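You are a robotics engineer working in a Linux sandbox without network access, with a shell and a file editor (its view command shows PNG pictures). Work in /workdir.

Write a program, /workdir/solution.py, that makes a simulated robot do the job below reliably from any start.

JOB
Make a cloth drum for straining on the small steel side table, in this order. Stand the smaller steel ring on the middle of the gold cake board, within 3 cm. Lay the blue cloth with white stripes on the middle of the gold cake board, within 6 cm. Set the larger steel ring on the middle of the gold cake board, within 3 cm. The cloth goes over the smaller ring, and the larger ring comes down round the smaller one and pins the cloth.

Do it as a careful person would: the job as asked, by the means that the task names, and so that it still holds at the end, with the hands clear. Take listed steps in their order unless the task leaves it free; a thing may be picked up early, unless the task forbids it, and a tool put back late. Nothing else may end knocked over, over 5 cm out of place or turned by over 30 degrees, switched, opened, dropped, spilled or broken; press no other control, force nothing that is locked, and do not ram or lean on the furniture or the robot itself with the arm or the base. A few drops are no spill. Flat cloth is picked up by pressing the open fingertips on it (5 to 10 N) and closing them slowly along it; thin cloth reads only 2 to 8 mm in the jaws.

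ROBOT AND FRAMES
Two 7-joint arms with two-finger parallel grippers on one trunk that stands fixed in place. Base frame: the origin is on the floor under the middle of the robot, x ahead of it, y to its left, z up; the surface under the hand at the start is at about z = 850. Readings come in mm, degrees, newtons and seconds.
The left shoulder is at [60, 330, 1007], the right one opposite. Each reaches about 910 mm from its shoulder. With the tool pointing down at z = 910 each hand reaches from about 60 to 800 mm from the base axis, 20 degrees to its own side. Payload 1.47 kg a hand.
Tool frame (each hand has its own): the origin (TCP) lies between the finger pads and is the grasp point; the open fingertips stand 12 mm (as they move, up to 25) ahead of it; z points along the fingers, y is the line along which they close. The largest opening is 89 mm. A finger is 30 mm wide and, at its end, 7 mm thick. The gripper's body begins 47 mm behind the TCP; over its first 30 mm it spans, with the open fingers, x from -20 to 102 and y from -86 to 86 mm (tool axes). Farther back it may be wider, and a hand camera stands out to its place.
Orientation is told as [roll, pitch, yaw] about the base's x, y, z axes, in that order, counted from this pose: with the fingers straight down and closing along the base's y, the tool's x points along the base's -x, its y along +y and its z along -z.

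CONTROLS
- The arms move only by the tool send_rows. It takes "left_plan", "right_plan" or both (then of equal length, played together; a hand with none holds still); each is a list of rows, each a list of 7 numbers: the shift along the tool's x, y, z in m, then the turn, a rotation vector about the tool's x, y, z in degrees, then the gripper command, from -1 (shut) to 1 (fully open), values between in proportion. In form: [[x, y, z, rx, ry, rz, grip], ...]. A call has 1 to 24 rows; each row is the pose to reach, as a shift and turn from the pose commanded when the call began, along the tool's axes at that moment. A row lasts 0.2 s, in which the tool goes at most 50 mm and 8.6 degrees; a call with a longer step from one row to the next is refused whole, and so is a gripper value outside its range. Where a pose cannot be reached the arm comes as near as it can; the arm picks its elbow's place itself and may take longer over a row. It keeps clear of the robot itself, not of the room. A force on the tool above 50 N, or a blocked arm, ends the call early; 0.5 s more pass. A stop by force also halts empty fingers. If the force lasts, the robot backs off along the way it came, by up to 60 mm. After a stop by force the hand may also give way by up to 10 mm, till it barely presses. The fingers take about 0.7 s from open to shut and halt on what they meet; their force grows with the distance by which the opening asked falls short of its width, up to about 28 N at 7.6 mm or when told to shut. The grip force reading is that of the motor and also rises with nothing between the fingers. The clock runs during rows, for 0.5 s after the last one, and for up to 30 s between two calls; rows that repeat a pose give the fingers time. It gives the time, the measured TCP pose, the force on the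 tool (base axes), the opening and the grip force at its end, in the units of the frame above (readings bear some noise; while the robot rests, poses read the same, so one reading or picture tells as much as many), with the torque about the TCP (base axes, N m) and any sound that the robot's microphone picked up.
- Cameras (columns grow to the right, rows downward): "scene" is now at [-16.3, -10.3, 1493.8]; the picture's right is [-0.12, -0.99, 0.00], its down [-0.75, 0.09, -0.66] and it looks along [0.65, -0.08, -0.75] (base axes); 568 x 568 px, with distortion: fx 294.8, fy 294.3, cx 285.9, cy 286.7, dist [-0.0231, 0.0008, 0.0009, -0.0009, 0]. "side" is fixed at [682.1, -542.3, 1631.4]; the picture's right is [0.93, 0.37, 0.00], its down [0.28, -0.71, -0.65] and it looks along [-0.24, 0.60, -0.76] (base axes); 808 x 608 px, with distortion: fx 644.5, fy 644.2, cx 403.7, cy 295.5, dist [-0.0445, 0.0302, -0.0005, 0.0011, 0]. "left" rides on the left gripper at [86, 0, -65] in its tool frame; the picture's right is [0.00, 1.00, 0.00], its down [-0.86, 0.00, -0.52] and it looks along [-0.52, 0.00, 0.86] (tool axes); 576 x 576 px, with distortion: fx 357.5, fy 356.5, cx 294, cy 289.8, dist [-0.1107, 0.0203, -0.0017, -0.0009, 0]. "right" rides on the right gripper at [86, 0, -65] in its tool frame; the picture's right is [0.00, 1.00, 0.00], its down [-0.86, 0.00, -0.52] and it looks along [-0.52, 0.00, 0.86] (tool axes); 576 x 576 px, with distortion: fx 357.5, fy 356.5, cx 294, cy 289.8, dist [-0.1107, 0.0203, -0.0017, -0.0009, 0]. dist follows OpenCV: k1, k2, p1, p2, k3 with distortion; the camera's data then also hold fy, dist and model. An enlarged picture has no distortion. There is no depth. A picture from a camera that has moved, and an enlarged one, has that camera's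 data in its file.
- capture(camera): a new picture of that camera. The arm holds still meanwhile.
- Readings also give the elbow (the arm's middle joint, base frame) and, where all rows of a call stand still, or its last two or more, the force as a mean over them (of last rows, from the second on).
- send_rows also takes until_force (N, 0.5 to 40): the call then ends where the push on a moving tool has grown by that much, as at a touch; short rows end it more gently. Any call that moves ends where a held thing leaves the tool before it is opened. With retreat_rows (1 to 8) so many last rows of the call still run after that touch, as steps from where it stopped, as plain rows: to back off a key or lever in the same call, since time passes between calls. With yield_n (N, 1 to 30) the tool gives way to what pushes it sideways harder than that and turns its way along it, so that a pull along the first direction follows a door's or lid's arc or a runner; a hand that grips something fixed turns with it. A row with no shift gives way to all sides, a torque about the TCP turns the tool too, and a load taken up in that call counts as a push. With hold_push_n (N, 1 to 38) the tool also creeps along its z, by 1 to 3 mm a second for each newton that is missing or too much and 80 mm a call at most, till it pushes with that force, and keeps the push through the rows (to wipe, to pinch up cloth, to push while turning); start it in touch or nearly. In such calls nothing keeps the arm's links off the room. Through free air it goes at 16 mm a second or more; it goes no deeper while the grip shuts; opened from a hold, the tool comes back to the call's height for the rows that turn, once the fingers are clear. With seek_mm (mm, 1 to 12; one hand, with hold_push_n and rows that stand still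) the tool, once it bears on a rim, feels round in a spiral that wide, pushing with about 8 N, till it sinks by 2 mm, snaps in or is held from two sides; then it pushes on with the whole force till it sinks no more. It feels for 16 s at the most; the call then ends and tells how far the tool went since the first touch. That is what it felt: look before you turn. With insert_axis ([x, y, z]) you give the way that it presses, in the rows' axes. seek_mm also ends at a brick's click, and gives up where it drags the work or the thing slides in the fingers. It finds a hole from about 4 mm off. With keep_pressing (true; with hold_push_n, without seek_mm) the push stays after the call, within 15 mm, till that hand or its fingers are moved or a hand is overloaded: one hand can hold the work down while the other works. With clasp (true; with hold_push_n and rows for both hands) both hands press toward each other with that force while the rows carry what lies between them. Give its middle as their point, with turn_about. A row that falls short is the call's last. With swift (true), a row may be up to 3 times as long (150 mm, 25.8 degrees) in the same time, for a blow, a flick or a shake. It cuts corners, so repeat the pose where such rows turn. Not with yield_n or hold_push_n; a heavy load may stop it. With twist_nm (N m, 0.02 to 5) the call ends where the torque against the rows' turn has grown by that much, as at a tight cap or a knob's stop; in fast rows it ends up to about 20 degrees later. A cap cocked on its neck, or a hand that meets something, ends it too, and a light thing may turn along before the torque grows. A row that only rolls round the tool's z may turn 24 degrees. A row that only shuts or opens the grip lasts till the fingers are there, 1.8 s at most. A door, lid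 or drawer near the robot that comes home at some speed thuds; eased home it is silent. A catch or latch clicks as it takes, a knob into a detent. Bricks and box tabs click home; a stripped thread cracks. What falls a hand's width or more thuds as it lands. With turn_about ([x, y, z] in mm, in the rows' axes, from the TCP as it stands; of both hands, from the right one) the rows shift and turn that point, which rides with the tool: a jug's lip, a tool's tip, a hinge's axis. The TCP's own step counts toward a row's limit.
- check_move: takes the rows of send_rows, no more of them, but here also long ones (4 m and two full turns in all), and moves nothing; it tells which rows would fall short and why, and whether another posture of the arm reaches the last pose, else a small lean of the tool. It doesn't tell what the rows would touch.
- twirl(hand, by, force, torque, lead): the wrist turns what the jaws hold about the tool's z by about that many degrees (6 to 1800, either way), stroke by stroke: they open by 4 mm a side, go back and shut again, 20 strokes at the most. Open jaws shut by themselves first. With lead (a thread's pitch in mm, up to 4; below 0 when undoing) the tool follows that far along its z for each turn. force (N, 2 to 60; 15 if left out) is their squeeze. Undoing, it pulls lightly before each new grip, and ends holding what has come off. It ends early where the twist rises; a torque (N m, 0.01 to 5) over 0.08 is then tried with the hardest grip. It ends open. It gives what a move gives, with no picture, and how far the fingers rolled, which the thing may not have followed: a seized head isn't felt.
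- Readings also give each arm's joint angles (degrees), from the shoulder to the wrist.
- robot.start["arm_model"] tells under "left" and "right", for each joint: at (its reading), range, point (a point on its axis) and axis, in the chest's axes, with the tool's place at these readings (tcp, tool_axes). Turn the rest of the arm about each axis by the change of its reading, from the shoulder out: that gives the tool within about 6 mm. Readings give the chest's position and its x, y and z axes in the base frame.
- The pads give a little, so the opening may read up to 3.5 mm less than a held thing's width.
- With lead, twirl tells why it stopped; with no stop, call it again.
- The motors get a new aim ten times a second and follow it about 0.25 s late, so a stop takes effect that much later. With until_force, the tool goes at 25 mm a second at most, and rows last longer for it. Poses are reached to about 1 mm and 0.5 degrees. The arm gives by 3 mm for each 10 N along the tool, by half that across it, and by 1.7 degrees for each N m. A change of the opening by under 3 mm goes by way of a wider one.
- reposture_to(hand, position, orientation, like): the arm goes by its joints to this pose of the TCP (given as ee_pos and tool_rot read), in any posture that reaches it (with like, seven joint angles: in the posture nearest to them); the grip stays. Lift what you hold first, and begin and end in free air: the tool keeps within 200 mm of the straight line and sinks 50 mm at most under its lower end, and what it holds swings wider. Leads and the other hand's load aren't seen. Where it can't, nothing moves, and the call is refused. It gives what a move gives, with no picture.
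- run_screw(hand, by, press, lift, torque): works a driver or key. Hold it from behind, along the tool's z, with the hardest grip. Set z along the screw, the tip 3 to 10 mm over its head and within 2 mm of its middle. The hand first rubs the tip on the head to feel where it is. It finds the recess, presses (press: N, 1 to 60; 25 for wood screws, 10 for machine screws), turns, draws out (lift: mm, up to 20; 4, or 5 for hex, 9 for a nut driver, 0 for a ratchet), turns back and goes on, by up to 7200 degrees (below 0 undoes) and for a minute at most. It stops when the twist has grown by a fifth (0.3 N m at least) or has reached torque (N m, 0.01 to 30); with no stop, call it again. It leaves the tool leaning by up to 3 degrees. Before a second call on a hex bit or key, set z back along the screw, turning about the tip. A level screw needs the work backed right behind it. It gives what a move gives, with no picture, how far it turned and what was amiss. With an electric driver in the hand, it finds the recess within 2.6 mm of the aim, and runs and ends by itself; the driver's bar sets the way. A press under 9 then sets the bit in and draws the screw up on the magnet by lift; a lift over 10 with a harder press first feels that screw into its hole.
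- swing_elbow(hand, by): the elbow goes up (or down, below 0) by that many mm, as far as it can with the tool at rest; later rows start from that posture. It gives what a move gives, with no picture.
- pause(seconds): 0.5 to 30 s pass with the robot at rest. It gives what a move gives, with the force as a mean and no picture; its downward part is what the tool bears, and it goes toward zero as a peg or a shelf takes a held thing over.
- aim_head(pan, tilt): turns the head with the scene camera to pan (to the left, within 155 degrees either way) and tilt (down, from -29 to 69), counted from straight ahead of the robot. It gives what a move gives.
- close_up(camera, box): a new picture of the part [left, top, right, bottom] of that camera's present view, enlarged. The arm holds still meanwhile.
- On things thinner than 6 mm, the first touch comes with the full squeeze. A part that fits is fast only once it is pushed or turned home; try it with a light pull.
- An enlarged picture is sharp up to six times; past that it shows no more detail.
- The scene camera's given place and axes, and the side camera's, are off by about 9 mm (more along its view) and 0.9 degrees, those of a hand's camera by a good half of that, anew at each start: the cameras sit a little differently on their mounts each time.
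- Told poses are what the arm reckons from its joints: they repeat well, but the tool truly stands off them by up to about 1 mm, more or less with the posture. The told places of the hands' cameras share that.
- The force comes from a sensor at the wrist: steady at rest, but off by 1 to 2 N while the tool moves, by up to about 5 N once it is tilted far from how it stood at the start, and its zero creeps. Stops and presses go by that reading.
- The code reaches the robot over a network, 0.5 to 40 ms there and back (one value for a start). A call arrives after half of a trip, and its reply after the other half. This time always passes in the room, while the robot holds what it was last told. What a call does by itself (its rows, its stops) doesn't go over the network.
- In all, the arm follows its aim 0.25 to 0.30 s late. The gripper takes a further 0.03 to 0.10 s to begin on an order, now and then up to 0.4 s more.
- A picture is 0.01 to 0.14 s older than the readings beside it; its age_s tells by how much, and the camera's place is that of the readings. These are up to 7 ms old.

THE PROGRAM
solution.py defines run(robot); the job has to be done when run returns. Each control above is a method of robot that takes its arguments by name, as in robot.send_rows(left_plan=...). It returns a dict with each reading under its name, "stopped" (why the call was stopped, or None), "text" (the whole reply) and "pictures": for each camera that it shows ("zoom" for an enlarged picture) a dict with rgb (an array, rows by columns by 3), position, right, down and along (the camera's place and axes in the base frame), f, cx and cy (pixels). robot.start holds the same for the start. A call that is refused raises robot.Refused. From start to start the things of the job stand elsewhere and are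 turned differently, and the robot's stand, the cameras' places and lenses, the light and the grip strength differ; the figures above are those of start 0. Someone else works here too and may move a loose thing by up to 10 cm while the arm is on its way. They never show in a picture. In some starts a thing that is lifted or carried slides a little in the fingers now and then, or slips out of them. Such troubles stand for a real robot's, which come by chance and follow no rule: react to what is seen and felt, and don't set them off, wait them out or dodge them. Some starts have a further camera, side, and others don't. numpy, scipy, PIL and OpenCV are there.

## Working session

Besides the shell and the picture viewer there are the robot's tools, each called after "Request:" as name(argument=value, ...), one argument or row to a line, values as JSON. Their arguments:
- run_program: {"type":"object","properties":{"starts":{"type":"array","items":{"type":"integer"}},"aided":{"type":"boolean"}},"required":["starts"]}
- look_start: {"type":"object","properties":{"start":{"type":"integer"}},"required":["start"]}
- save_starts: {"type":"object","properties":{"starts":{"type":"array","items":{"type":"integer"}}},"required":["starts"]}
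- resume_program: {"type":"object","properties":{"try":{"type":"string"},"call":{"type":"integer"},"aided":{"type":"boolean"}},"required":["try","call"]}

Start 0 reads:
clock: 0.0
left_ee_pos: [347.5, 180.5, 1177.5]
left_tool_rot: [0.0, 0.0, 0.0]
left_contact_force: [0.0, 0.0, 0.0]
left_ft_torque: [0.0, 0.0, 0.0]
left_finger_gap: 88.8
left_gripper_force: 0.0
left_joint angles: [67.2, -29.7, -25.7, 106.0, -12.6, 100.9, -137.9]
left_elbow: [41.1, 435.0, 1285.0]
right_ee_pos: [372.0, -123.7, 1170.5]
right_tool_rot: [0.0, 0.0, -0.1]
right_contact_force: [0.0, 0.0, 0.0]
right_ft_torque: [0.0, 0.0, 0.0]
right_finger_gap: 88.8
right_gripper_force: 0.0
right_joint angles: [56.0, -17.7, -17.4, 100.3, -5.3, 96.6, -141.2]
right_elbow: [49.9, -373.0, 1300.9]
chest position: [0.2, 0.0, 1006.9]
chest axes: [[1.0, 0.0, 0.0], [0.0, 1.0, 0.0], [0.0, 0.0, 1.0]]
head pan, tilt: [-6.9, 49.0]
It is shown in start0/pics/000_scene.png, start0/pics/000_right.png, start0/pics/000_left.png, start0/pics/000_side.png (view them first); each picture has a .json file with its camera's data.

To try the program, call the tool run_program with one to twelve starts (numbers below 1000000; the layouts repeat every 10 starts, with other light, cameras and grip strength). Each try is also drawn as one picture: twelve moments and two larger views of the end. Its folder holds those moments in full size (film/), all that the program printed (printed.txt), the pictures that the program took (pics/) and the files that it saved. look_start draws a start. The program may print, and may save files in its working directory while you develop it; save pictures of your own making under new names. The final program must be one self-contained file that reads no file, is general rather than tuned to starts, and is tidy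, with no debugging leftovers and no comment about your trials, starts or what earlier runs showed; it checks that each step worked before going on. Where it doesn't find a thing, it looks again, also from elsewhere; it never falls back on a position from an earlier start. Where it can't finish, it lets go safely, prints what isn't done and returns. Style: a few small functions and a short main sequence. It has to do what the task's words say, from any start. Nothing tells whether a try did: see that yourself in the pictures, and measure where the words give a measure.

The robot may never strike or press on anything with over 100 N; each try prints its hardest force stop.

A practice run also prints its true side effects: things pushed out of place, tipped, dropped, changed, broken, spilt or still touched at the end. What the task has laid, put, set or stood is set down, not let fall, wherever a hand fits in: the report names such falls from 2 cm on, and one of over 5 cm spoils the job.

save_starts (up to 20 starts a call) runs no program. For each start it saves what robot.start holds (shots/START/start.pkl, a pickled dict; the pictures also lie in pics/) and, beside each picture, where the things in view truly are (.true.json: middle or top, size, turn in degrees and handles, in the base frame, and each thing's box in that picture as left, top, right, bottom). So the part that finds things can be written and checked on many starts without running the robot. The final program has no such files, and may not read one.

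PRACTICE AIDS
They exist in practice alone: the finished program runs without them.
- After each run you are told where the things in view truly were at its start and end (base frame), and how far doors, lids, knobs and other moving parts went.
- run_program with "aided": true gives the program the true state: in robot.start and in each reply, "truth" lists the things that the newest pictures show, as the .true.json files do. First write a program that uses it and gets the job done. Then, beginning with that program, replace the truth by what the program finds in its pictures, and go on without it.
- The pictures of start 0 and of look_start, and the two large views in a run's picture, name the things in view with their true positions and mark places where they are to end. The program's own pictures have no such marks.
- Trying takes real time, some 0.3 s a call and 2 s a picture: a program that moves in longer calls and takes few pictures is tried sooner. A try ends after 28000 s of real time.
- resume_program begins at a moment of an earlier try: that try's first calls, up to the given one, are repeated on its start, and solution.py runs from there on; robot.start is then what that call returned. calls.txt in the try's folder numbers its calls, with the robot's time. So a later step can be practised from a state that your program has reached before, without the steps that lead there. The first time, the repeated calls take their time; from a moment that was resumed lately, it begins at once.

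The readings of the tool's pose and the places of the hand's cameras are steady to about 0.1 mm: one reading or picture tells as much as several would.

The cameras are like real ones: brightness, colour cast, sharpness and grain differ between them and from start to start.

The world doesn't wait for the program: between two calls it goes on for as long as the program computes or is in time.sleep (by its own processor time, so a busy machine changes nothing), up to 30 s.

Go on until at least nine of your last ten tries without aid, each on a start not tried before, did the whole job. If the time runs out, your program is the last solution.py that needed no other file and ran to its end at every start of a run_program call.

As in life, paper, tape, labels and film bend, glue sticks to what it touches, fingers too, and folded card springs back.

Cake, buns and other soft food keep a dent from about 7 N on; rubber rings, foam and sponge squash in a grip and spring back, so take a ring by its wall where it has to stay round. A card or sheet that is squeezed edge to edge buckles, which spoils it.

```bash
cd /workdir; ls -laR . | head -50; cat start0/pics/*.json; nproc; free -g; python3 -c "import cv2, scipy, numpy; print(cv2.__version__, scipy.__version__, numpy.__version__)"
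```

```text
.:
total 16
drwxr-xr-x  4 agent agent 4096 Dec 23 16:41 .
drwxr-xr-x 22 root  root  4096 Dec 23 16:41 ..
drwxr-xr-x  2 agent agent 4096 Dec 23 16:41 pics
drwxr-xr-x  3 agent agent 4096 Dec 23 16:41 start0

./pics:
total 8
drwxr-xr-x 2 agent agent 4096 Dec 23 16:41 .
drwxr-xr-x 4 agent agent 4096 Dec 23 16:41 ..

./start0:
total 12
drwxr-xr-x 3 agent agent 4096 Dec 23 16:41 .
drwxr-xr-x 4 agent agent 4096 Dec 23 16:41 ..
drwxr-xr-x 2 agent agent 4096 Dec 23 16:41 pics

./start0/pics:
total 1868
drwxr-xr-x 2 agent agent   4096 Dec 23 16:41 .
drwxr-xr-x 3 agent agent   4096 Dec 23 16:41 ..
-rw-r--r-- 1 agent agent    273 Jan  1  1970 000_left.json
-rw-r--r-- 1 agent agent 417405 Jan  1  1970 000_left.png
-rw-r--r-- 1 agent agent    273 Jan  1  1970 000_right.json
-rw-r--r-- 1 agent agent 398011 Jan  1  1970 000_right.png
-rw-r--r-- 1 agent agent    276 Jan  1  1970 000_scene.json
-rw-r--r-- 1 agent agent 373137 Jan  1  1970 000_scene.png
-rw-r--r-- 1 agent agent    275 Jan  1  1970 000_side.json
-rw-r--r-- 1 agent agent 689660 Jan  1  1970 000_side.png
{"position": [261.4, 181.0, 1242.3], "right": [0.001, 1.0, -0.0006], "down": [0.8556, -0.0005, 0.5176], "along": [0.5176, -0.001, -0.8556], "f": 357.5, "cx": 294.0, "cy": 289.8, "fy": 356.5, "dist": [-0.1107, 0.0203, -0.0017, -0.0009, 0], "model": "radial", "age_s": 0.026}{"position": [285.6, -122.8, 1235.4], "right": [0.001, 1.0, -0.0006], "down": [0.8554, -0.0005, 0.518], "along": [0.518, -0.0011, -0.8554], "f": 357.5, "cx": 294.0, "cy": 289.8, "fy": 356.5, "dist": [-0.1107, 0.0203, -0.0017, -0.0009, 0], "model": "radial", "age_s": 0.026}{"position": [-16.3, -10.3, 1493.8], "right": [-0.1194, -0.9928, 0.0], "down": [-0.7492, 0.0901, -0.6562], "along": [0.6515, -0.0783, -0.7546], "f": 294.8, "cx": 285.9, "cy": 286.7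, "fy": 294.3, "dist": [-0.0231, 0.0008, 0.0009, -0.0009, 0], "model": "radial", "age_s": 0.033}{"position": [682.1, -542.3, 1631.4], "right": [0.9284, 0.3716, 0.0], "down": [0.2832, -0.7075, -0.6475], "along": [-0.2406, 0.6011, -0.7621], "f": 644.5, "cx": 403.7, "cy": 295.5, "fy": 644.2, "dist": [-0.0445, 0.0302, -0.0005, 0.0011, 0], "model": "radial", "age_s": 0.029}2
               total        used        free      shared  buff/cache   available
Mem:               3           0           3           0           0           3
Swap:              0           0           0
4.12.0 1.16.1 2.3.5
```

View /workdir/start0/pics/000_scene.png

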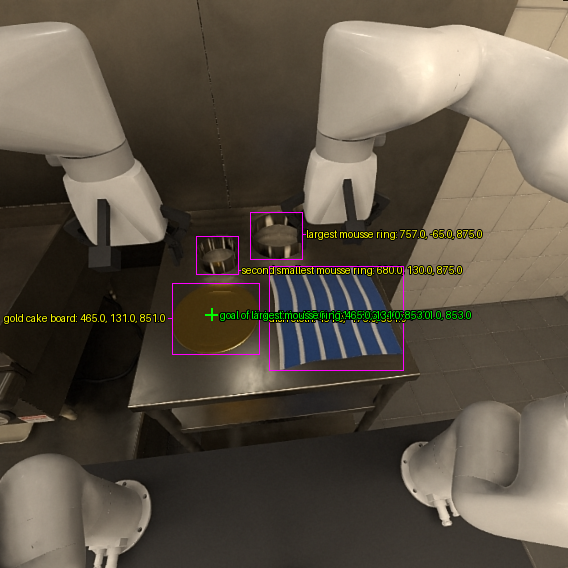

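View /workdir/start0/pics/000_right.png

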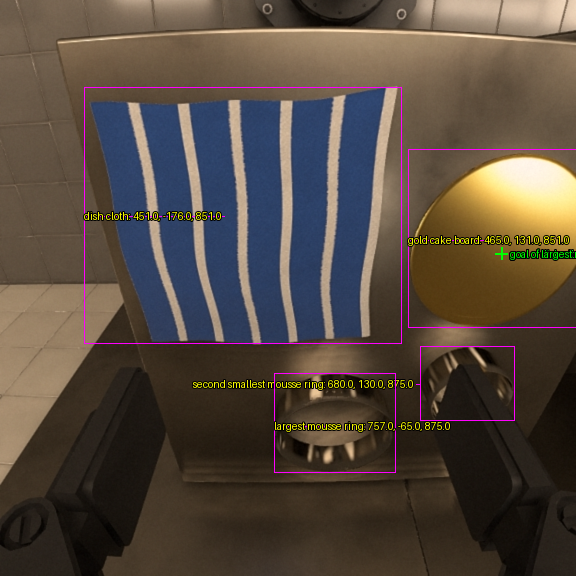

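View /workdir/start0/pics/000_left.png

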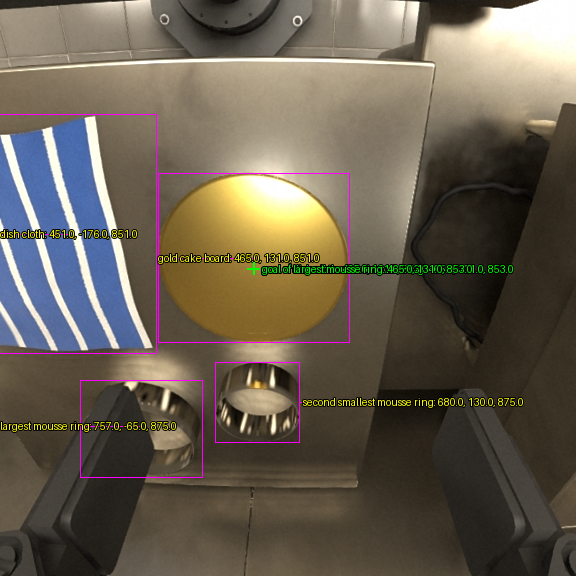

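View /workdir/start0/pics/000_side.png

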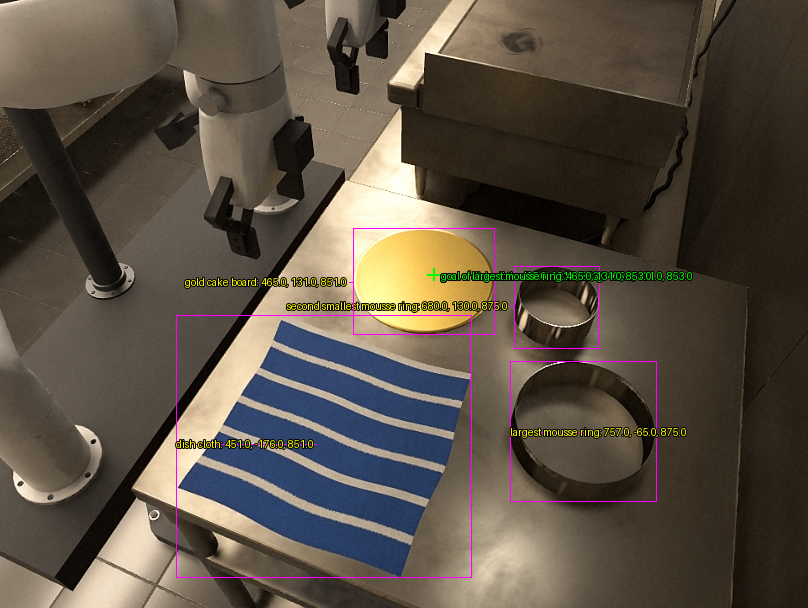

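Request:
save_starts(
  starts=[0,1,2,3,4,5,6,7,8,9,10,11,12,13,14,15,16,17,18,19],
)

```text
shots/0: start.pkl, pics/000_scene.true.json, pics/000_right.true.json, pics/000_left.true.json, pics/000_side.true.json
shots/1: start.pkl, pics/000_scene.true.json, pics/000_right.true.json, pics/000_left.true.json, pics/000_side.true.json
shots/2: start.pkl, pics/000_scene.true.json, pics/000_right.true.json, pics/000_left.true.json, pics/000_side.true.json
shots/3: start.pkl, pics/000_scene.true.json, pics/000_right.true.json, pics/000_left.true.json, pics/000_side.true.json
shots/4: start.pkl, pics/000_scene.true.json, pics/000_right.true.json, pics/000_left.true.json, pics/000_side.true.json
shots/5: start.pkl, pics/000_scene.true.json, pics/000_right.true.json, pics/000_left.true.json, pics/000_side.true.json
shots/6: start.pkl, pics/000_scene.true.json, pics/000_right.true.json, pics/000_left.true.json, pics/000_side.true.json
shots/7: start.pkl, pics/000_scene.true.json, pics/000_right.true.json, pics/000_left.true.json, pics/000_side.true.json
shots/8: start.pkl, pics/000_scene.true.json, pics/000_right.true.json, pics/000_left.true.json, pics/000_side.true.json
shots/9: start.pkl, pics/000_scene.true.json, pics/000_right.true.json, pics/000_left.true.json, pics/000_side.true.json
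shots/10: start.pkl, pics/000_scene.true.json, pics/000_right.true.json, pics/000_left.true.json, pics/000_side.true.json
shots/11: start.pkl, pics/000_scene.true.json, pics/000_right.true.json, pics/000_left.true.json, pics/000_side.true.json
shots/12: start.pkl, pics/000_scene.true.json, pics/000_right.true.json, pics/000_left.true.json, pics/000_side.true.json
shots/13: start.pkl, pics/000_scene.true.json, pics/000_right.true.json, pics/000_left.true.json, pics/000_side.true.json
shots/14: start.pkl, pics/000_scene.true.json, pics/000_right.true.json, pics/000_left.true.json, pics/000_side.true.json
shots/15: start.pkl, pics/000_scene.true.json, pics/000_right.true.json, pics/000_left.true.json, pics/000_side.true.json
shots/16: start.pkl, pics/000_scene.true.json, pics/000_right.true.json, pics/000_left.true.json, pics/000_side.true.json
shots/17: start.pkl, pics/000_scene.true.json, pics/000_right.true.json, pics/000_left.true.json, pics/000_side.true.json
shots/18: start.pkl, pics/000_scene.true.json, pics/000_right.true.json, pics/000_left.true.json, pics/000_side.true.json
shots/19: start.pkl, pics/000_scene.true.json, pics/000_right.true.json, pics/000_left.true.json, pics/000_side.true.json
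```

```bash
cd /workdir; ls -R shots/0; cat shots/0/pics/000_scene.true.json; echo; python3 -c "
import pickle,pprint
s=pickle.load(open('shots/0/start.pkl','rb'))
for k,v in s.items():
    if k=='pictures':
        for c,p in v.items(): print(c,{a:(b if a!='rgb' else b.shape) for a,b in p.items()})
    else: print(k,':',v)
"
python3 -c "
import json,pickle
for i in range(20):
    s=pickle.load(open(f'shots/{i}/start.pkl','rb'))
    print(i, s['left_ee_pos'], s['right_ee_pos'], list(s['pictures']), s.get('head pan, tilt'), s['chest position'])
    d={}
    for c in s['pictures']:
        t=json.load(open(f'shots/{i}/pics/000_{c}.true.json'))
        for o in (t if isinstance(t,list) else t['things']):
            d[o['name']]={k:v for k,v in o.items() if k not in('box','name')}
    for k,v in d.items(): print('   ',k,v)
"
```

```text
shots/0:
pics
start.pkl

shots/0/pics:
000_left.json
000_left.png
000_left.true.json
000_right.json
000_right.png
000_right.true.json
000_scene.json
000_scene.png
000_scene.true.json
000_side.json
000_side.png
000_side.true.json
{"time_s": 0.0, "things": [{"name": "second smallest mousse ring", "centre": [680.0, 130.0, 875.0], "size": [120.0, 120.0, 50.0], "yaw": -90.0, "tilt": 0, "foot_top_z": [850.0, 900.0], "box": [196, 236, 238, 274]}, {"name": "gold cake board face", "top": [465.0, 131.0, 853.0], "size": [184.0, 184.0], "yaw": 16.0}, {"name": "dish cloth", "centre": [451.0, -176.0, 851.0], "corners": [[602.0, -323.0, 851.0], [594.0, -21.0, 851.0], [290.0, -23.0, 851.0], [298.0, -326.0, 851.0]], "top_z": 852.0, "own_corners": [[290.0, -23.0, 851.0], [298.0, -326.0, 851.0], [602.0, -323.0, 851.0], [594.0, -21.0, 851.0]], "lies_open": 1.0, "box": [269, 266, 403, 370]}, {"name": "largest mousse ring", "centre": [757.0, -65.0, 875.0], "size":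 [180.0, 180.0, 50.0], "yaw": 106.0, "tilt": 0, "foot_top_z": [850.0, 900.0], "box": [250, 212, 302, 259]}, {"name": "gold cake board", "centre": [465.0, 131.0, 851.0], "size": [230.0, 230.0, 3.0], "yaw": 16.0, "tilt": 0, "foot_top_z": [850.0, 853.0], "box": [172, 283, 259, 354]}]}
stopped : None
text : clock: 0.0
left_ee_pos: [347.5, 180.5, 1177.5]
left_tool_rot: [0.0, 0.0, 0.0]
left_contact_force: [0.0, 0.0, 0.0]
left_ft_torque: [0.0, 0.0, 0.0]
left_finger_gap: 88.8
left_gripper_force: 0.0
left_joint angles: [67.2, -29.7, -25.7, 106.0, -12.6, 100.9, -137.9]
left_elbow: [41.1, 435.0, 1285.0]
right_ee_pos: [372.0, -123.7, 1170.5]
right_tool_rot: [0.0, 0.0, -0.1]
right_contact_force: [0.0, 0.0, 0.0]
right_ft_torque: [0.0, 0.0, 0.0]
right_finger_gap: 88.8
right_gripper_force: 0.0
right_joint angles: [56.0, -17.7, -17.4, 100.3, -5.3, 96.6, -141.2]
right_elbow: [49.9, -373.0, 1300.9]
chest position: [0.2, 0.0, 1006.9]
chest axes: [[1.0, 0.0, 0.0], [0.0, 1.0, 0.0], [0.0, 0.0, 1.0]]
head pan, tilt: [-6.9, 49.0]
clock : 0.0
left_ee_pos : [347.5, 180.5, 1177.5]
left_tool_rot : [0.0, 0.0, 0.0]
left_contact_force : [0.0, 0.0, 0.0]
left_ft_torque : [0.0, 0.0, 0.0]
left_finger_gap : 88.8
left_gripper_force : 0.0
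left_joint angles : [67.2, -29.7, -25.7, 106.0, -12.6, 100.9, -137.9]
left_elbow : [41.1, 435.0, 1285.0]
right_ee_pos : [372.0, -123.7, 1170.5]
right_tool_rot : [0.0, 0.0, -0.1]
right_contact_force : [0.0, 0.0, 0.0]
right_ft_torque : [0.0, 0.0, 0.0]
right_finger_gap : 88.8
right_gripper_force : 0.0
right_joint angles : [56.0, -17.7, -17.4, 100.3, -5.3, 96.6, -141.2]
right_elbow : [49.9, -373.0, 1300.9]
chest position : [0.2, 0.0, 1006.9]
chest axes : [[1.0, 0.0, 0.0], [0.0, 1.0, 0.0], [0.0, 0.0, 1.0]]
head pan, tilt : [-6.9, 49.0]
scene {'position': array([ -16.3,  -10.3, 1493.8]), 'right': array([-0.1194, -0.9928,  0.    ]), 'down': array([-0.7492,  0.0901, -0.6562]), 'along': array([ 0.6515, -0.0783, -0.7546]), 'f': 294.8, 'cx': 285.9, 'cy': 286.7, 'fy': 294.3, 'dist': array([-0.0231,  0.0008,  0.0009, -0.0009,  0.    ]), 'model': 'radial', 'age_s': 0.033, 'rgb': (568, 568, 3)}
right {'position': array([ 285.6, -122.8, 1235.4]), 'right': array([ 1.e-03,  1.e+00, -6.e-04]), 'down': array([ 8.554e-01, -5.000e-04,  5.180e-01]), 'along': array([ 0.518 , -0.0011, -0.8554]), 'f': 357.5, 'cx': 294.0, 'cy': 289.8, 'fy': 356.5, 'dist': array([-0.1107,  0.0203, -0.0017, -0.0009,  0.    ]), 'model': 'radial', 'age_s': 0.026, 'rgb': (576, 576, 3)}
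left {'position': array([ 261.4,  181. , 1242.3]), 'right': array([ 1.e-03,  1.e+00, -6.e-04]), 'down': array([ 8.556e-01, -5.000e-04,  5.176e-01]), 'along': array([ 0.5176, -0.001 , -0.8556]), 'f': 357.5, 'cx': 294.0, 'cy': 289.8, 'fy': 356.5, 'dist': array([-0.1107,  0.0203, -0.0017, -0.0009,  0.    ]), 'model': 'radial', 'age_s': 0.026, 'rgb': (576, 576, 3)}
side {'position': array([ 682.1, -542.3, 1631.4]), 'right': array([0.9284, 0.3716, 0.    ]), 'down': array([ 0.2832, -0.7075, -0.6475]), 'along': array([-0.2406,  0.6011, -0.7621]), 'f': 644.5, 'cx': 403.7, 'cy': 295.5, 'fy': 644.2, 'dist': array([-0.0445,  0.0302, -0.0005,  0.0011,  0.    ]), 'model': 'radial', 'age_s': 0.029, 'rgb': (608, 808, 3)}
arm_model : {'left': {'at': [67.17, -29.71, -25.66, 106.02, -12.63, 100.92, -137.95], 'range': [[-175.0, 175.0], [-116.0, 118.0], [-175.0, 175.0], [-3.0, 181.0], [-175.0, 175.0], [-95.0, 178.0], [-175.0, 175.0]], 'point': [[60.0, 330.0, 0.0], [60.0, 330.0, 0.0], [3.7, 463.8, 254.5], [40.6, 434.8, 277.9], [290.8, 231.6, 417.1], [290.8, 231.6, 417.1], [347.3, 180.6, 320.2]], 'axis': [[0.0, 0.0, -1.0], [0.9216, 0.388, 0.0], [0.1923, -0.4568, -0.8686], [0.6848, 0.6964, -0.2146], [-0.7287, 0.6581, -0.1896], [0.6702, 0.7421, 0.0001], [-0.0002, 0.0, 1.0]], 'slides': [False, False, False, False, False, False, False], 'tcp': [347.3, 180.6, 170.4], 'tool_axes': [[-1.0, 0.0006, -0.0002], [0.0006, 1.0, 0.0], [0.0002, 0.0, -1.0]]}, 'right': {'at': [55.98, -17.73, -17.37, 100.32, -5.27, 96.59, -141.17], 'range': [[-175.0, 175.0], [-116.0, 118.0], [-175.0, 175.0], [-3.0, 181.0], [-175.0, 175.0], [-95.0, 178.0], [-175.0, 175.0]], 'point': [[60.0, -330.0, 0.0], [60.0, -330.0, 0.0], [10.1, -404.0, 279.1], [49.8, -373.2, 294.3], [312.5, -171.2, 410.5], [312.5, -171.2, 410.5], [371.8, -123.6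, 313.5]], 'axis': [[0.0, 0.0, 1.0], [-0.8288, 0.5595, 0.0], [-0.1704, -0.2524, 0.9525], [-0.632, 0.7696, 0.0909], [0.7743, 0.6222, 0.1153], [-0.6263, 0.7795, -0.0004], [0.0007, 0.0001, -1.0]], 'slides': [False, False, False, False, False, False, False], 'tcp': [371.9, -123.6, 163.7], 'tool_axes': [[-1.0, 0.0009, -0.0007], [0.0009, 1.0, 0.0001], [0.0007, 0.0001, -1.0]]}}
0 [347.5, 180.5, 1177.5] [372.0, -123.7, 1170.5] ['scene', 'right', 'left', 'side'] [-6.9, 49.0] [0.2, 0.0, 1006.9]
    second smallest mousse ring {'centre': [680.0, 130.0, 875.0], 'size': [120.0, 120.0, 50.0], 'yaw': -90.0, 'tilt': 0, 'foot_top_z': [850.0, 900.0]}
    gold cake board face {'top': [465.0, 131.0, 853.0], 'size': [184.0, 184.0], 'yaw': 16.0}
    dish cloth {'centre': [451.0, -176.0, 851.0], 'corners': [[602.0, -323.0, 851.0], [594.0, -21.0, 851.0], [290.0, -23.0, 851.0], [298.0, -326.0, 851.0]], 'top_z': 852.0, 'own_corners': [[290.0, -23.0, 851.0], [298.0, -326.0, 851.0], [602.0, -323.0, 851.0], [594.0, -21.0, 851.0]], 'lies_open': 1.0}
    largest mousse ring {'centre': [757.0, -65.0, 875.0], 'size': [180.0, 180.0, 50.0], 'yaw': 106.0, 'tilt': 0, 'foot_top_z': [850.0, 900.0]}
    gold cake board {'centre': [465.0, 131.0, 851.0], 'size': [230.0, 230.0, 3.0], 'yaw': 16.0, 'tilt': 0, 'foot_top_z': [850.0, 853.0]}
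1 [372.9, 119.8, 1132.5] [361.7, -150.5, 1165.3] ['scene', 'right', 'left', 'side'] [-3.6, 43.5] [0.0, 0.1, 1007.1]
    second smallest mousse ring {'centre': [723.0, 57.0, 875.0], 'size': [120.0, 120.0, 50.0], 'yaw': 99.0, 'tilt': 0, 'foot_top_z': [850.0, 900.0]}
    gold cake board face {'top': [462.0, 90.0, 853.0], 'size': [184.0, 184.0], 'yaw': -158.0}
    dish cloth {'centre': [501.0, -226.0, 851.0], 'corners': [[652.0, -373.0, 851.0], [644.0, -71.0, 851.0], [340.0, -73.0, 851.0], [348.0, -376.0, 851.0]], 'top_z': 852.0, 'own_corners': [[340.0, -73.0, 851.0], [348.0, -376.0, 851.0], [652.0, -373.0, 851.0], [644.0, -71.0, 851.0]], 'lies_open': 1.0}
    largest mousse ring {'centre': [860.0, -157.0, 875.0], 'size': [180.0, 180.0, 50.0], 'yaw': -144.0, 'tilt': 0, 'foot_top_z': [850.0, 900.0]}
    gold cake board {'centre': [462.0, 90.0, 851.0], 'size': [230.0, 230.0, 3.0], 'yaw': -158.0, 'tilt': 0, 'foot_top_z': [850.0, 853.0]}
2 [453.6, 663.8, 1056.1] [365.8, -141.9, 1112.1] ['scene', 'right', 'left', 'side'] [1.6, 49.1] [0.0, -0.0, 1007.1]
    second smallest mousse ring {'centre': [623.0, 127.0, 875.0], 'size': [120.0, 120.0, 50.0], 'yaw': -73.0, 'tilt': 0, 'foot_top_z': [850.0, 900.0]}
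    gold cake board face {'top': [375.0, 125.0, 853.0], 'size': [184.0, 184.0], 'yaw': 175.0}
    dish cloth {'centre': [451.0, -176.0, 851.0], 'corners': [[602.0, -323.0, 851.0], [594.0, -21.0, 851.0], [290.0, -23.0, 851.0], [298.0, -326.0, 851.0]], 'top_z': 852.0, 'own_corners': [[290.0, -23.0, 851.0], [298.0, -326.0, 851.0], [602.0, -323.0, 851.0], [594.0, -21.0, 851.0]], 'lies_open': 1.0}
    largest mousse ring {'centre': [795.0, -180.0, 875.0], 'size': [180.0, 180.0, 50.0], 'yaw': -171.0, 'tilt': 0, 'foot_top_z': [850.0, 900.0]}
    griddle dial {'centre': [257.0, 631.0, 817.0], 'handles': [[237.0, 631.0, 817.0]], 'moves': 'turns', 'axis': [1.0, 0.0, 0.0], 'pivot': [270.0, 631.0, 817.0], 'now': 0.0, 'shut_open': [0.0, 260.0]}
    gold cake board {'centre': [375.0, 125.0, 851.0], 'size': [230.0, 230.0, 3.0], 'yaw': 175.0, 'tilt': 0, 'foot_top_z': [850.0, 853.0]}
3 [363.0, 146.7, 1153.7] [355.3, -164.6, 1137.7] ['scene', 'right', 'left', 'side'] [-0.3, 54.2] [-0.0, 0.1, 1007.0]
    second smallest mousse ring {'centre': [686.0, 78.0, 875.0], 'size': [120.0, 120.0, 50.0], 'yaw': -74.0, 'tilt': 0, 'foot_top_z': [850.0, 900.0]}
    gold cake board face {'top': [406.0, 144.0, 853.0], 'size': [184.0, 184.0], 'yaw': 74.0}
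    dish cloth {'centre': [451.0, -176.0, 851.0], 'corners': [[602.0, -323.0, 851.0], [594.0, -21.0, 851.0], [290.0, -23.0, 851.0], [298.0, -326.0, 851.0]], 'top_z': 852.0, 'own_corners': [[290.0, -23.0, 851.0], [298.0, -326.0, 851.0], [602.0, -323.0, 851.0], [594.0, -21.0, 851.0]], 'lies_open': 1.0}
    largest mousse ring {'centre': [748.0, -232.0, 875.0], 'size': [180.0, 180.0, 50.0], 'yaw': -140.0, 'tilt': 0, 'foot_top_z': [850.0, 900.0]}
    gold cake board {'centre': [406.0, 144.0, 851.0], 'size': [230.0, 230.0, 3.0], 'yaw': 74.0, 'tilt': 0, 'foot_top_z': [850.0, 853.0]}
4 [368.5, 133.2, 1159.9] [357.9, -159.4, 1139.5] ['scene', 'right', 'left', 'side'] [-1.9, 51.2] [0.1, 0.2, 1007.0]
    second smallest mousse ring {'centre': [675.0, 108.0, 875.0], 'size': [120.0, 120.0, 50.0], 'yaw': -110.0, 'tilt': 0, 'foot_top_z': [850.0, 900.0]}
    gold cake board face {'top': [362.0, 134.0, 853.0], 'size': [184.0, 184.0], 'yaw': -91.0}
    dish cloth {'centre': [451.0, -176.0, 851.0], 'corners': [[602.0, -323.0, 851.0], [594.0, -21.0, 851.0], [290.0, -23.0, 851.0], [298.0, -326.0, 851.0]], 'top_z': 852.0, 'own_corners': [[290.0, -23.0, 851.0], [298.0, -326.0, 851.0], [602.0, -323.0, 851.0], [594.0, -21.0, 851.0]], 'lies_open': 1.0}
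    largest mousse ring {'centre': [773.0, -104.0, 875.0], 'size': [180.0, 180.0, 50.0], 'yaw': 31.0, 'tilt': 0, 'foot_top_z': [850.0, 900.0]}
    gold cake board {'centre': [362.0, 134.0, 851.0], 'size': [230.0, 230.0, 3.0], 'yaw': -91.0, 'tilt': 0, 'foot_top_z': [850.0, 853.0]}
5 [377.2, 104.8, 1158.2] [343.1, -190.3, 1122.5] ['scene', 'right', 'left', 'side'] [-11.5, 48.7] [-0.2, 0.0, 1006.9]
    second smallest mousse ring {'centre': [585.0, 65.0, 875.0], 'size': [120.0, 120.0, 50.0], 'yaw': 179.0, 'tilt': 0, 'foot_top_z': [850.0, 900.0]}
    gold cake board face {'top': [348.0, 130.0, 853.0], 'size': [184.0, 184.0], 'yaw': -95.0}
    dish cloth {'centre': [401.0, -176.0, 851.0], 'corners': [[552.0, -323.0, 851.0], [544.0, -21.0, 851.0], [240.0, -23.0, 851.0], [248.0, -326.0, 851.0]], 'top_z': 852.0, 'own_corners': [[240.0, -23.0, 851.0], [248.0, -326.0, 851.0], [552.0, -323.0, 851.0], [544.0, -21.0, 851.0]], 'lies_open': 1.0}
    largest mousse ring {'centre': [816.0, -219.0, 875.0], 'size': [180.0, 180.0, 50.0], 'yaw': -131.0, 'tilt': 0, 'foot_top_z': [850.0, 900.0]}
    gold cake board {'centre': [348.0, 130.0, 851.0], 'size': [230.0, 230.0, 3.0], 'yaw': -95.0, 'tilt': 0, 'foot_top_z': [850.0, 853.0]}
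6 [352.4, 603.8, 1101.7] [408.3, -217.8, 1082.6] ['scene', 'right', 'left', 'side'] [3.7, 46.9] [0.2, 0.0, 1007.1]
    second smallest mousse ring {'centre': [629.0, 114.0, 875.0], 'size': [120.0, 120.0, 50.0], 'yaw': 88.0, 'tilt': 0, 'foot_top_z': [850.0, 900.0]}
    gold cake board face {'top': [389.0, 145.0, 853.0], 'size': [184.0, 184.0], 'yaw': -146.0}
    dish cloth {'centre': [451.0, -176.0, 851.0], 'corners': [[602.0, -323.0, 851.0], [594.0, -21.0, 851.0], [290.0, -23.0, 851.0], [298.0, -326.0, 851.0]], 'top_z': 852.0, 'own_corners': [[290.0, -23.0, 851.0], [298.0, -326.0, 851.0], [602.0, -323.0, 851.0], [594.0, -21.0, 851.0]], 'lies_open': 1.0}
    largest mousse ring {'centre': [853.0, -77.0, 875.0], 'size': [180.0, 180.0, 50.0], 'yaw': 153.0, 'tilt': 0, 'foot_top_z': [850.0, 900.0]}
    griddle dial {'centre': [257.0, 631.0, 817.0], 'handles': [[237.0, 631.0, 817.0]], 'moves': 'turns', 'axis': [1.0, 0.0, 0.0], 'pivot': [270.0, 631.0, 817.0], 'now': 0.0, 'shut_open': [0.0, 260.0]}
    grease drawer {'centre': [392.0, 812.0, 784.0], 'handles': [[240.0, 812.0, 807.0]], 'moves': 'slides', 'axis': [-1.0, 0.0, 0.0], 'now': 0.0, 'shut_open': [0.0, 240.0]}
    gold cake board {'centre': [389.0, 145.0, 851.0], 'size': [230.0, 230.0, 3.0], 'yaw': -146.0, 'tilt': 0, 'foot_top_z': [850.0, 853.0]}
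7 [375.5, 114.1, 1090.2] [356.1, -162.2, 1138.7] ['scene', 'right', 'left', 'side'] [-18.6, 50.7] [0.1, -0.1, 1007.0]
    second smallest mousse ring {'centre': [749.0, 80.0, 875.0], 'size': [120.0, 120.0, 50.0], 'yaw': -53.0, 'tilt': 0, 'foot_top_z': [850.0, 900.0]}
    gold cake board face {'top': [480.0, 80.0, 853.0], 'size': [184.0, 184.0], 'yaw': -90.0}
    dish cloth {'centre': [501.0, -226.0, 851.0], 'corners': [[652.0, -373.0, 851.0], [644.0, -71.0, 851.0], [340.0, -73.0, 851.0], [348.0, -376.0, 851.0]], 'top_z': 852.0, 'own_corners': [[340.0, -73.0, 851.0], [348.0, -376.0, 851.0], [652.0, -373.0, 851.0], [644.0, -71.0, 851.0]], 'lies_open': 1.0}
    largest mousse ring {'centre': [864.0, -226.0, 875.0], 'size': [180.0, 180.0, 50.0], 'yaw': 166.0, 'tilt': 0, 'foot_top_z': [850.0, 900.0]}
    gold cake board {'centre': [480.0, 80.0, 851.0], 'size': [230.0, 230.0, 3.0], 'yaw': -90.0, 'tilt': 0, 'foot_top_z': [850.0, 853.0]}
8 [372.7, 120.0, 1104.4] [326.6, -216.8, 1175.4] ['scene', 'right', 'left', 'side'] [-13.7, 45.3] [-0.1, -0.1, 1006.9]
    second smallest mousse ring {'centre': [675.0, 11.0, 875.0], 'size': [120.0, 120.0, 50.0], 'yaw': 93.0, 'tilt': 0, 'foot_top_z': [850.0, 900.0]}
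    gold cake board face {'top': [472.0, 135.0, 853.0], 'size': [184.0, 184.0], 'yaw': 100.0}
    dish cloth {'centre': [451.0, -176.0, 851.0], 'corners': [[602.0, -323.0, 851.0], [594.0, -21.0, 851.0], [290.0, -23.0, 851.0], [298.0, -326.0, 851.0]], 'top_z': 852.0, 'own_corners': [[290.0, -23.0, 851.0], [298.0, -326.0, 851.0], [602.0, -323.0, 851.0], [594.0, -21.0, 851.0]], 'lies_open': 1.0}
    largest mousse ring {'centre': [843.0, -216.0, 875.0], 'size': [180.0, 180.0, 50.0], 'yaw': -101.0, 'tilt': 0, 'foot_top_z': [850.0, 900.0]}
    gold cake board {'centre': [472.0, 135.0, 851.0], 'size': [230.0, 230.0, 3.0], 'yaw': 100.0, 'tilt': 0, 'foot_top_z': [850.0, 853.0]}
9 [368.9, 130.4, 1109.8] [351.7, -171.6, 1137.1] ['scene', 'right', 'left', 'side'] [-14.1, 51.6] [0.1, -0.1, 1007.1]
    second smallest mousse ring {'centre': [623.0, 67.0, 875.0], 'size': [120.0, 120.0, 50.0], 'yaw': -7.0, 'tilt': 0, 'foot_top_z': [850.0, 900.0]}
    gold cake board face {'top': [408.0, 121.0, 853.0], 'size': [184.0, 184.0], 'yaw': -90.0}
    dish cloth {'centre': [401.0, -176.0, 851.0], 'corners': [[552.0, -323.0, 851.0], [544.0, -21.0, 851.0], [240.0, -23.0, 851.0], [248.0, -326.0, 851.0]], 'top_z': 852.0, 'own_corners': [[240.0, -23.0, 851.0], [248.0, -326.0, 851.0], [552.0, -323.0, 851.0], [544.0, -21.0, 851.0]], 'lies_open': 1.0}
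    largest mousse ring {'centre': [820.0, 28.0, 875.0], 'size': [180.0, 180.0, 50.0], 'yaw': -96.0, 'tilt': 0, 'foot_top_z': [850.0, 900.0]}
    gold cake board {'centre': [408.0, 121.0, 851.0], 'size': [230.0, 230.0, 3.0], 'yaw': -90.0, 'tilt': 0, 'foot_top_z': [850.0, 853.0]}
10 [350.7, 605.8, 1144.0] [362.0, -150.0, 1173.0] ['scene', 'right', 'left', 'side'] [-11.6, 46.4] [-0.0, 0.2, 1007.2]
    second smallest mousse ring {'centre': [680.0, 130.0, 875.0], 'size': [120.0, 120.0, 50.0], 'yaw': -90.0, 'tilt': 0, 'foot_top_z': [850.0, 900.0]}
    gold cake board face {'top': [465.0, 131.0, 853.0], 'size': [184.0, 184.0], 'yaw': 16.0}
    dish cloth {'centre': [451.0, -176.0, 851.0], 'corners': [[602.0, -323.0, 851.0], [594.0, -21.0, 851.0], [290.0, -23.0, 851.0], [298.0, -326.0, 851.0]], 'top_z': 852.0, 'own_corners': [[290.0, -23.0, 851.0], [298.0, -326.0, 851.0], [602.0, -323.0, 851.0], [594.0, -21.0, 851.0]], 'lies_open': 1.0}
    largest mousse ring {'centre': [757.0, -65.0, 875.0], 'size': [180.0, 180.0, 50.0], 'yaw': 106.0, 'tilt': 0, 'foot_top_z': [850.0, 900.0]}
    griddle dial {'centre': [257.0, 631.0, 817.0], 'handles': [[237.0, 631.0, 817.0]], 'moves': 'turns', 'axis': [1.0, 0.0, 0.0], 'pivot': [270.0, 631.0, 817.0], 'now': 0.0, 'shut_open': [0.0, 260.0]}
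    gold cake board {'centre': [465.0, 131.0, 851.0], 'size': [230.0, 230.0, 3.0], 'yaw': 16.0, 'tilt': 0, 'foot_top_z': [850.0, 853.0]}
11 [376.7, 109.3, 1104.3] [400.9, -232.5, 1084.9] ['scene', 'right', 'left', 'side'] [-14.7, 50.9] [0.0, -0.2, 1007.1]
    second smallest mousse ring {'centre': [723.0, 57.0, 875.0], 'size': [120.0, 120.0, 50.0], 'yaw': 99.0, 'tilt': 0, 'foot_top_z': [850.0, 900.0]}
    gold cake board face {'top': [462.0, 90.0, 853.0], 'size': [184.0, 184.0], 'yaw': -158.0}
    dish cloth {'centre': [501.0, -226.0, 851.0], 'corners': [[652.0, -373.0, 851.0], [644.0, -71.0, 851.0], [340.0, -73.0, 851.0], [348.0, -376.0, 851.0]], 'top_z': 852.0, 'own_corners': [[340.0, -73.0, 851.0], [348.0, -376.0, 851.0], [652.0, -373.0, 851.0], [644.0, -71.0, 851.0]], 'lies_open': 1.0}
    largest mousse ring {'centre': [860.0, -157.0, 875.0], 'size': [180.0, 180.0, 50.0], 'yaw': -144.0, 'tilt': 0, 'foot_top_z': [850.0, 900.0]}
    gold cake board {'centre': [462.0, 90.0, 851.0], 'size': [230.0, 230.0, 3.0], 'yaw': -158.0, 'tilt': 0, 'foot_top_z': [850.0, 853.0]}
12 [358.6, 157.9, 1164.8] [356.2, -163.1, 1184.1] ['scene', 'right', 'left', 'side'] [-7.1, 47.7] [-0.1, -0.0, 1006.9]
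    second smallest mousse ring {'centre': [623.0, 127.0, 875.0], 'size': [120.0, 120.0, 50.0], 'yaw': -73.0, 'tilt': 0, 'foot_top_z': [850.0, 900.0]}
    gold cake board face {'top': [375.0, 125.0, 853.0], 'size': [184.0, 184.0], 'yaw': 175.0}
    dish cloth {'centre': [451.0, -176.0, 851.0], 'corners': [[602.0, -323.0, 851.0], [594.0, -21.0, 851.0], [290.0, -23.0, 851.0], [298.0, -326.0, 851.0]], 'top_z': 852.0, 'own_corners': [[290.0, -23.0, 851.0], [298.0, -326.0, 851.0], [602.0, -323.0, 851.0], [594.0, -21.0, 851.0]], 'lies_open': 1.0}
    largest mousse ring {'centre': [795.0, -180.0, 875.0], 'size': [180.0, 180.0, 50.0], 'yaw': -171.0, 'tilt': 0, 'foot_top_z': [850.0, 900.0]}
    gold cake board {'centre': [375.0, 125.0, 851.0], 'size': [230.0, 230.0, 3.0], 'yaw': 175.0, 'tilt': 0, 'foot_top_z': [850.0, 853.0]}
13 [367.2, 135.4, 1141.2] [330.2, -211.1, 1181.9] ['scene', 'right', 'left', 'side'] [-5.6, 53.9] [-0.0, -0.1, 1007.0]
    second smallest mousse ring {'centre': [686.0, 78.0, 875.0], 'size': [120.0, 120.0, 50.0], 'yaw': -74.0, 'tilt': 0, 'foot_top_z': [850.0, 900.0]}
    gold cake board face {'top': [406.0, 144.0, 853.0], 'size': [184.0, 184.0], 'yaw': 74.0}
    dish cloth {'centre': [451.0, -176.0, 851.0], 'corners': [[602.0, -323.0, 851.0], [594.0, -21.0, 851.0], [290.0, -23.0, 851.0], [298.0, -326.0, 851.0]], 'top_z': 852.0, 'own_corners': [[290.0, -23.0, 851.0], [298.0, -326.0, 851.0], [602.0, -323.0, 851.0], [594.0, -21.0, 851.0]], 'lies_open': 1.0}
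    largest mousse ring {'centre': [748.0, -232.0, 875.0], 'size': [180.0, 180.0, 50.0], 'yaw': -140.0, 'tilt': 0, 'foot_top_z': [850.0, 900.0]}
    gold cake board {'centre': [406.0, 144.0, 851.0], 'size': [230.0, 230.0, 3.0], 'yaw': 74.0, 'tilt': 0, 'foot_top_z': [850.0, 853.0]}
14 [357.5, 598.2, 1117.0] [365.5, -140.6, 1151.5] ['scene', 'right', 'left', 'side'] [-10.5, 52.7] [0.1, -0.0, 1007.0]
    second smallest mousse ring {'centre': [675.0, 108.0, 875.0], 'size': [120.0, 120.0, 50.0], 'yaw': -110.0, 'tilt': 0, 'foot_top_z': [850.0, 900.0]}
    gold cake board face {'top': [362.0, 134.0, 853.0], 'size': [184.0, 184.0], 'yaw': -91.0}
    dish cloth {'centre': [451.0, -176.0, 851.0], 'corners': [[602.0, -323.0, 851.0], [594.0, -21.0, 851.0], [290.0, -23.0, 851.0], [298.0, -326.0, 851.0]], 'top_z': 852.0, 'own_corners': [[290.0, -23.0, 851.0], [298.0, -326.0, 851.0], [602.0, -323.0, 851.0], [594.0, -21.0, 851.0]], 'lies_open': 1.0}
    largest mousse ring {'centre': [773.0, -104.0, 875.0], 'size': [180.0, 180.0, 50.0], 'yaw': 31.0, 'tilt': 0, 'foot_top_z': [850.0, 900.0]}
    griddle dial {'centre': [257.0, 631.0, 817.0], 'handles': [[237.0, 631.0, 817.0]], 'moves': 'turns', 'axis': [1.0, 0.0, 0.0], 'pivot': [270.0, 631.0, 817.0], 'now': 0.0, 'shut_open': [0.0, 260.0]}
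    gold cake board {'centre': [362.0, 134.0, 851.0], 'size': [230.0, 230.0, 3.0], 'yaw': -91.0, 'tilt': 0, 'foot_top_z': [850.0, 853.0]}
15 [375.8, 112.9, 1121.0] [388.0, -253.0, 1118.0] ['scene', 'right', 'left', 'side'] [-2.4, 44.5] [-0.1, -0.0, 1006.8]
    second smallest mousse ring {'centre': [585.0, 65.0, 875.0], 'size': [120.0, 120.0, 50.0], 'yaw': 179.0, 'tilt': 0, 'foot_top_z': [850.0, 900.0]}
    gold cake board face {'top': [348.0, 130.0, 853.0], 'size': [184.0, 184.0], 'yaw': -95.0}
    dish cloth {'centre': [401.0, -176.0, 851.0], 'corners': [[552.0, -323.0, 851.0], [544.0, -21.0, 851.0], [240.0, -23.0, 851.0], [248.0, -326.0, 851.0]], 'top_z': 852.0, 'own_corners': [[240.0, -23.0, 851.0], [248.0, -326.0, 851.0], [552.0, -323.0, 851.0], [544.0, -21.0, 851.0]], 'lies_open': 1.0}
    largest mousse ring {'centre': [816.0, -219.0, 875.0], 'size': [180.0, 180.0, 50.0], 'yaw': -131.0, 'tilt': 0, 'foot_top_z': [850.0, 900.0]}
    gold cake board {'centre': [348.0, 130.0, 851.0], 'size': [230.0, 230.0, 3.0], 'yaw': -95.0, 'tilt': 0, 'foot_top_z': [850.0, 853.0]}
16 [413.7, 208.3, 1103.6] [410.0, -214.5, 1088.7] ['scene', 'right', 'left', 'side'] [-10.9, 55.8] [0.0, 0.0, 1006.9]
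    second smallest mousse ring {'centre': [629.0, 114.0, 875.0], 'size': [120.0, 120.0, 50.0], 'yaw': 88.0, 'tilt': 0, 'foot_top_z': [850.0, 900.0]}
    gold cake board face {'top': [389.0, 145.0, 853.0], 'size': [184.0, 184.0], 'yaw': -146.0}
    dish cloth {'centre': [451.0, -176.0, 851.0], 'corners': [[602.0, -323.0, 851.0], [594.0, -21.0, 851.0], [290.0, -23.0, 851.0], [298.0, -326.0, 851.0]], 'top_z': 852.0, 'own_corners': [[290.0, -23.0, 851.0], [298.0, -326.0, 851.0], [602.0, -323.0, 851.0], [594.0, -21.0, 851.0]], 'lies_open': 1.0}
    largest mousse ring {'centre': [853.0, -77.0, 875.0], 'size': [180.0, 180.0, 50.0], 'yaw': 153.0, 'tilt': 0, 'foot_top_z': [850.0, 900.0]}
    gold cake board {'centre': [389.0, 145.0, 851.0], 'size': [230.0, 230.0, 3.0], 'yaw': -146.0, 'tilt': 0, 'foot_top_z': [850.0, 853.0]}
17 [381.9, 568.2, 1087.3] [351.1, -173.0, 1183.2] ['scene', 'right', 'left', 'side'] [-10.6, 40.2] [0.0, -0.1, 1006.9]
    second smallest mousse ring {'centre': [749.0, 80.0, 875.0], 'size': [120.0, 120.0, 50.0], 'yaw': -53.0, 'tilt': 0, 'foot_top_z': [850.0, 900.0]}
    gold cake board face {'top': [480.0, 80.0, 853.0], 'size': [184.0, 184.0], 'yaw': -90.0}
    dish cloth {'centre': [501.0, -226.0, 851.0], 'corners': [[652.0, -373.0, 851.0], [644.0, -71.0, 851.0], [340.0, -73.0, 851.0], [348.0, -376.0, 851.0]], 'top_z': 852.0, 'own_corners': [[340.0, -73.0, 851.0], [348.0, -376.0, 851.0], [652.0, -373.0, 851.0], [644.0, -71.0, 851.0]], 'lies_open': 1.0}
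    largest mousse ring {'centre': [864.0, -226.0, 875.0], 'size': [180.0, 180.0, 50.0], 'yaw': 166.0, 'tilt': 0, 'foot_top_z': [850.0, 900.0]}
    griddle dial {'centre': [307.0, 581.0, 817.0], 'handles': [[287.0, 581.0, 817.0]], 'moves': 'turns', 'axis': [1.0, 0.0, 0.0], 'pivot': [320.0, 581.0, 817.0], 'now': 0.0, 'shut_open': [0.0, 260.0]}
    grease drawer {'centre': [442.0, 762.0, 784.0], 'handles': [[290.0, 762.0, 807.0]], 'moves': 'slides', 'axis': [-1.0, 0.0, 0.0], 'now': 0.0, 'shut_open': [0.0, 240.0]}
    gold cake board {'centre': [480.0, 80.0, 851.0], 'size': [230.0, 230.0, 3.0], 'yaw': -90.0, 'tilt': 0, 'foot_top_z': [850.0, 853.0]}
    drip dish {'centre': [347.0, 683.0, 657.0], 'size': [170.0, 85.0, 14.0], 'yaw': -90.0, 'tilt': 0, 'foot_top_z': [650.0, 664.0]}
18 [376.7, 108.6, 1095.1] [393.6, -243.8, 1112.9] ['scene', 'right', 'left', 'side'] [-1.5, 54.3] [0.1, -0.0, 1007.0]
    second smallest mousse ring {'centre': [675.0, 11.0, 875.0], 'size': [120.0, 120.0, 50.0], 'yaw': 93.0, 'tilt': 0, 'foot_top_z': [850.0, 900.0]}
    gold cake board face {'top': [472.0, 135.0, 853.0], 'size': [184.0, 184.0], 'yaw': 100.0}
    dish cloth {'centre': [451.0, -176.0, 851.0], 'corners': [[602.0, -323.0, 851.0], [594.0, -21.0, 851.0], [290.0, -23.0, 851.0], [298.0, -326.0, 851.0]], 'top_z': 852.0, 'own_corners': [[290.0, -23.0, 851.0], [298.0, -326.0, 851.0], [602.0, -323.0, 851.0], [594.0, -21.0, 851.0]], 'lies_open': 1.0}
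    largest mousse ring {'centre': [843.0, -216.0, 875.0], 'size': [180.0, 180.0, 50.0], 'yaw': -101.0, 'tilt': 0, 'foot_top_z': [850.0, 900.0]}
    gold cake board {'centre': [472.0, 135.0, 851.0], 'size': [230.0, 230.0, 3.0], 'yaw': 100.0, 'tilt': 0, 'foot_top_z': [850.0, 853.0]}
19 [346.0, 183.4, 1111.5] [363.7, -145.9, 1093.0] ['scene', 'right', 'left', 'side'] [-6.8, 49.4] [0.1, 0.1, 1007.0]
    second smallest mousse ring {'centre': [623.0, 67.0, 875.0], 'size': [120.0, 120.0, 50.0], 'yaw': -7.0, 'tilt': 0, 'foot_top_z': [850.0, 900.0]}
    gold cake board face {'top': [408.0, 121.0, 853.0], 'size': [184.0, 184.0], 'yaw': -90.0}
    dish cloth {'centre': [401.0, -176.0, 851.0], 'corners': [[552.0, -323.0, 851.0], [544.0, -21.0, 851.0], [240.0, -23.0, 851.0], [248.0, -326.0, 851.0]], 'top_z': 852.0, 'own_corners': [[240.0, -23.0, 851.0], [248.0, -326.0, 851.0], [552.0, -323.0, 851.0], [544.0, -21.0, 851.0]], 'lies_open': 1.0}
    largest mousse ring {'centre': [820.0, 28.0, 875.0], 'size': [180.0, 180.0, 50.0], 'yaw': -96.0, 'tilt': 0, 'foot_top_z': [850.0, 900.0]}
    gold cake board {'centre': [408.0, 121.0, 851.0], 'size': [230.0, 230.0, 3.0], 'yaw': -90.0, 'tilt': 0, 'foot_top_z': [850.0, 853.0]}
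```

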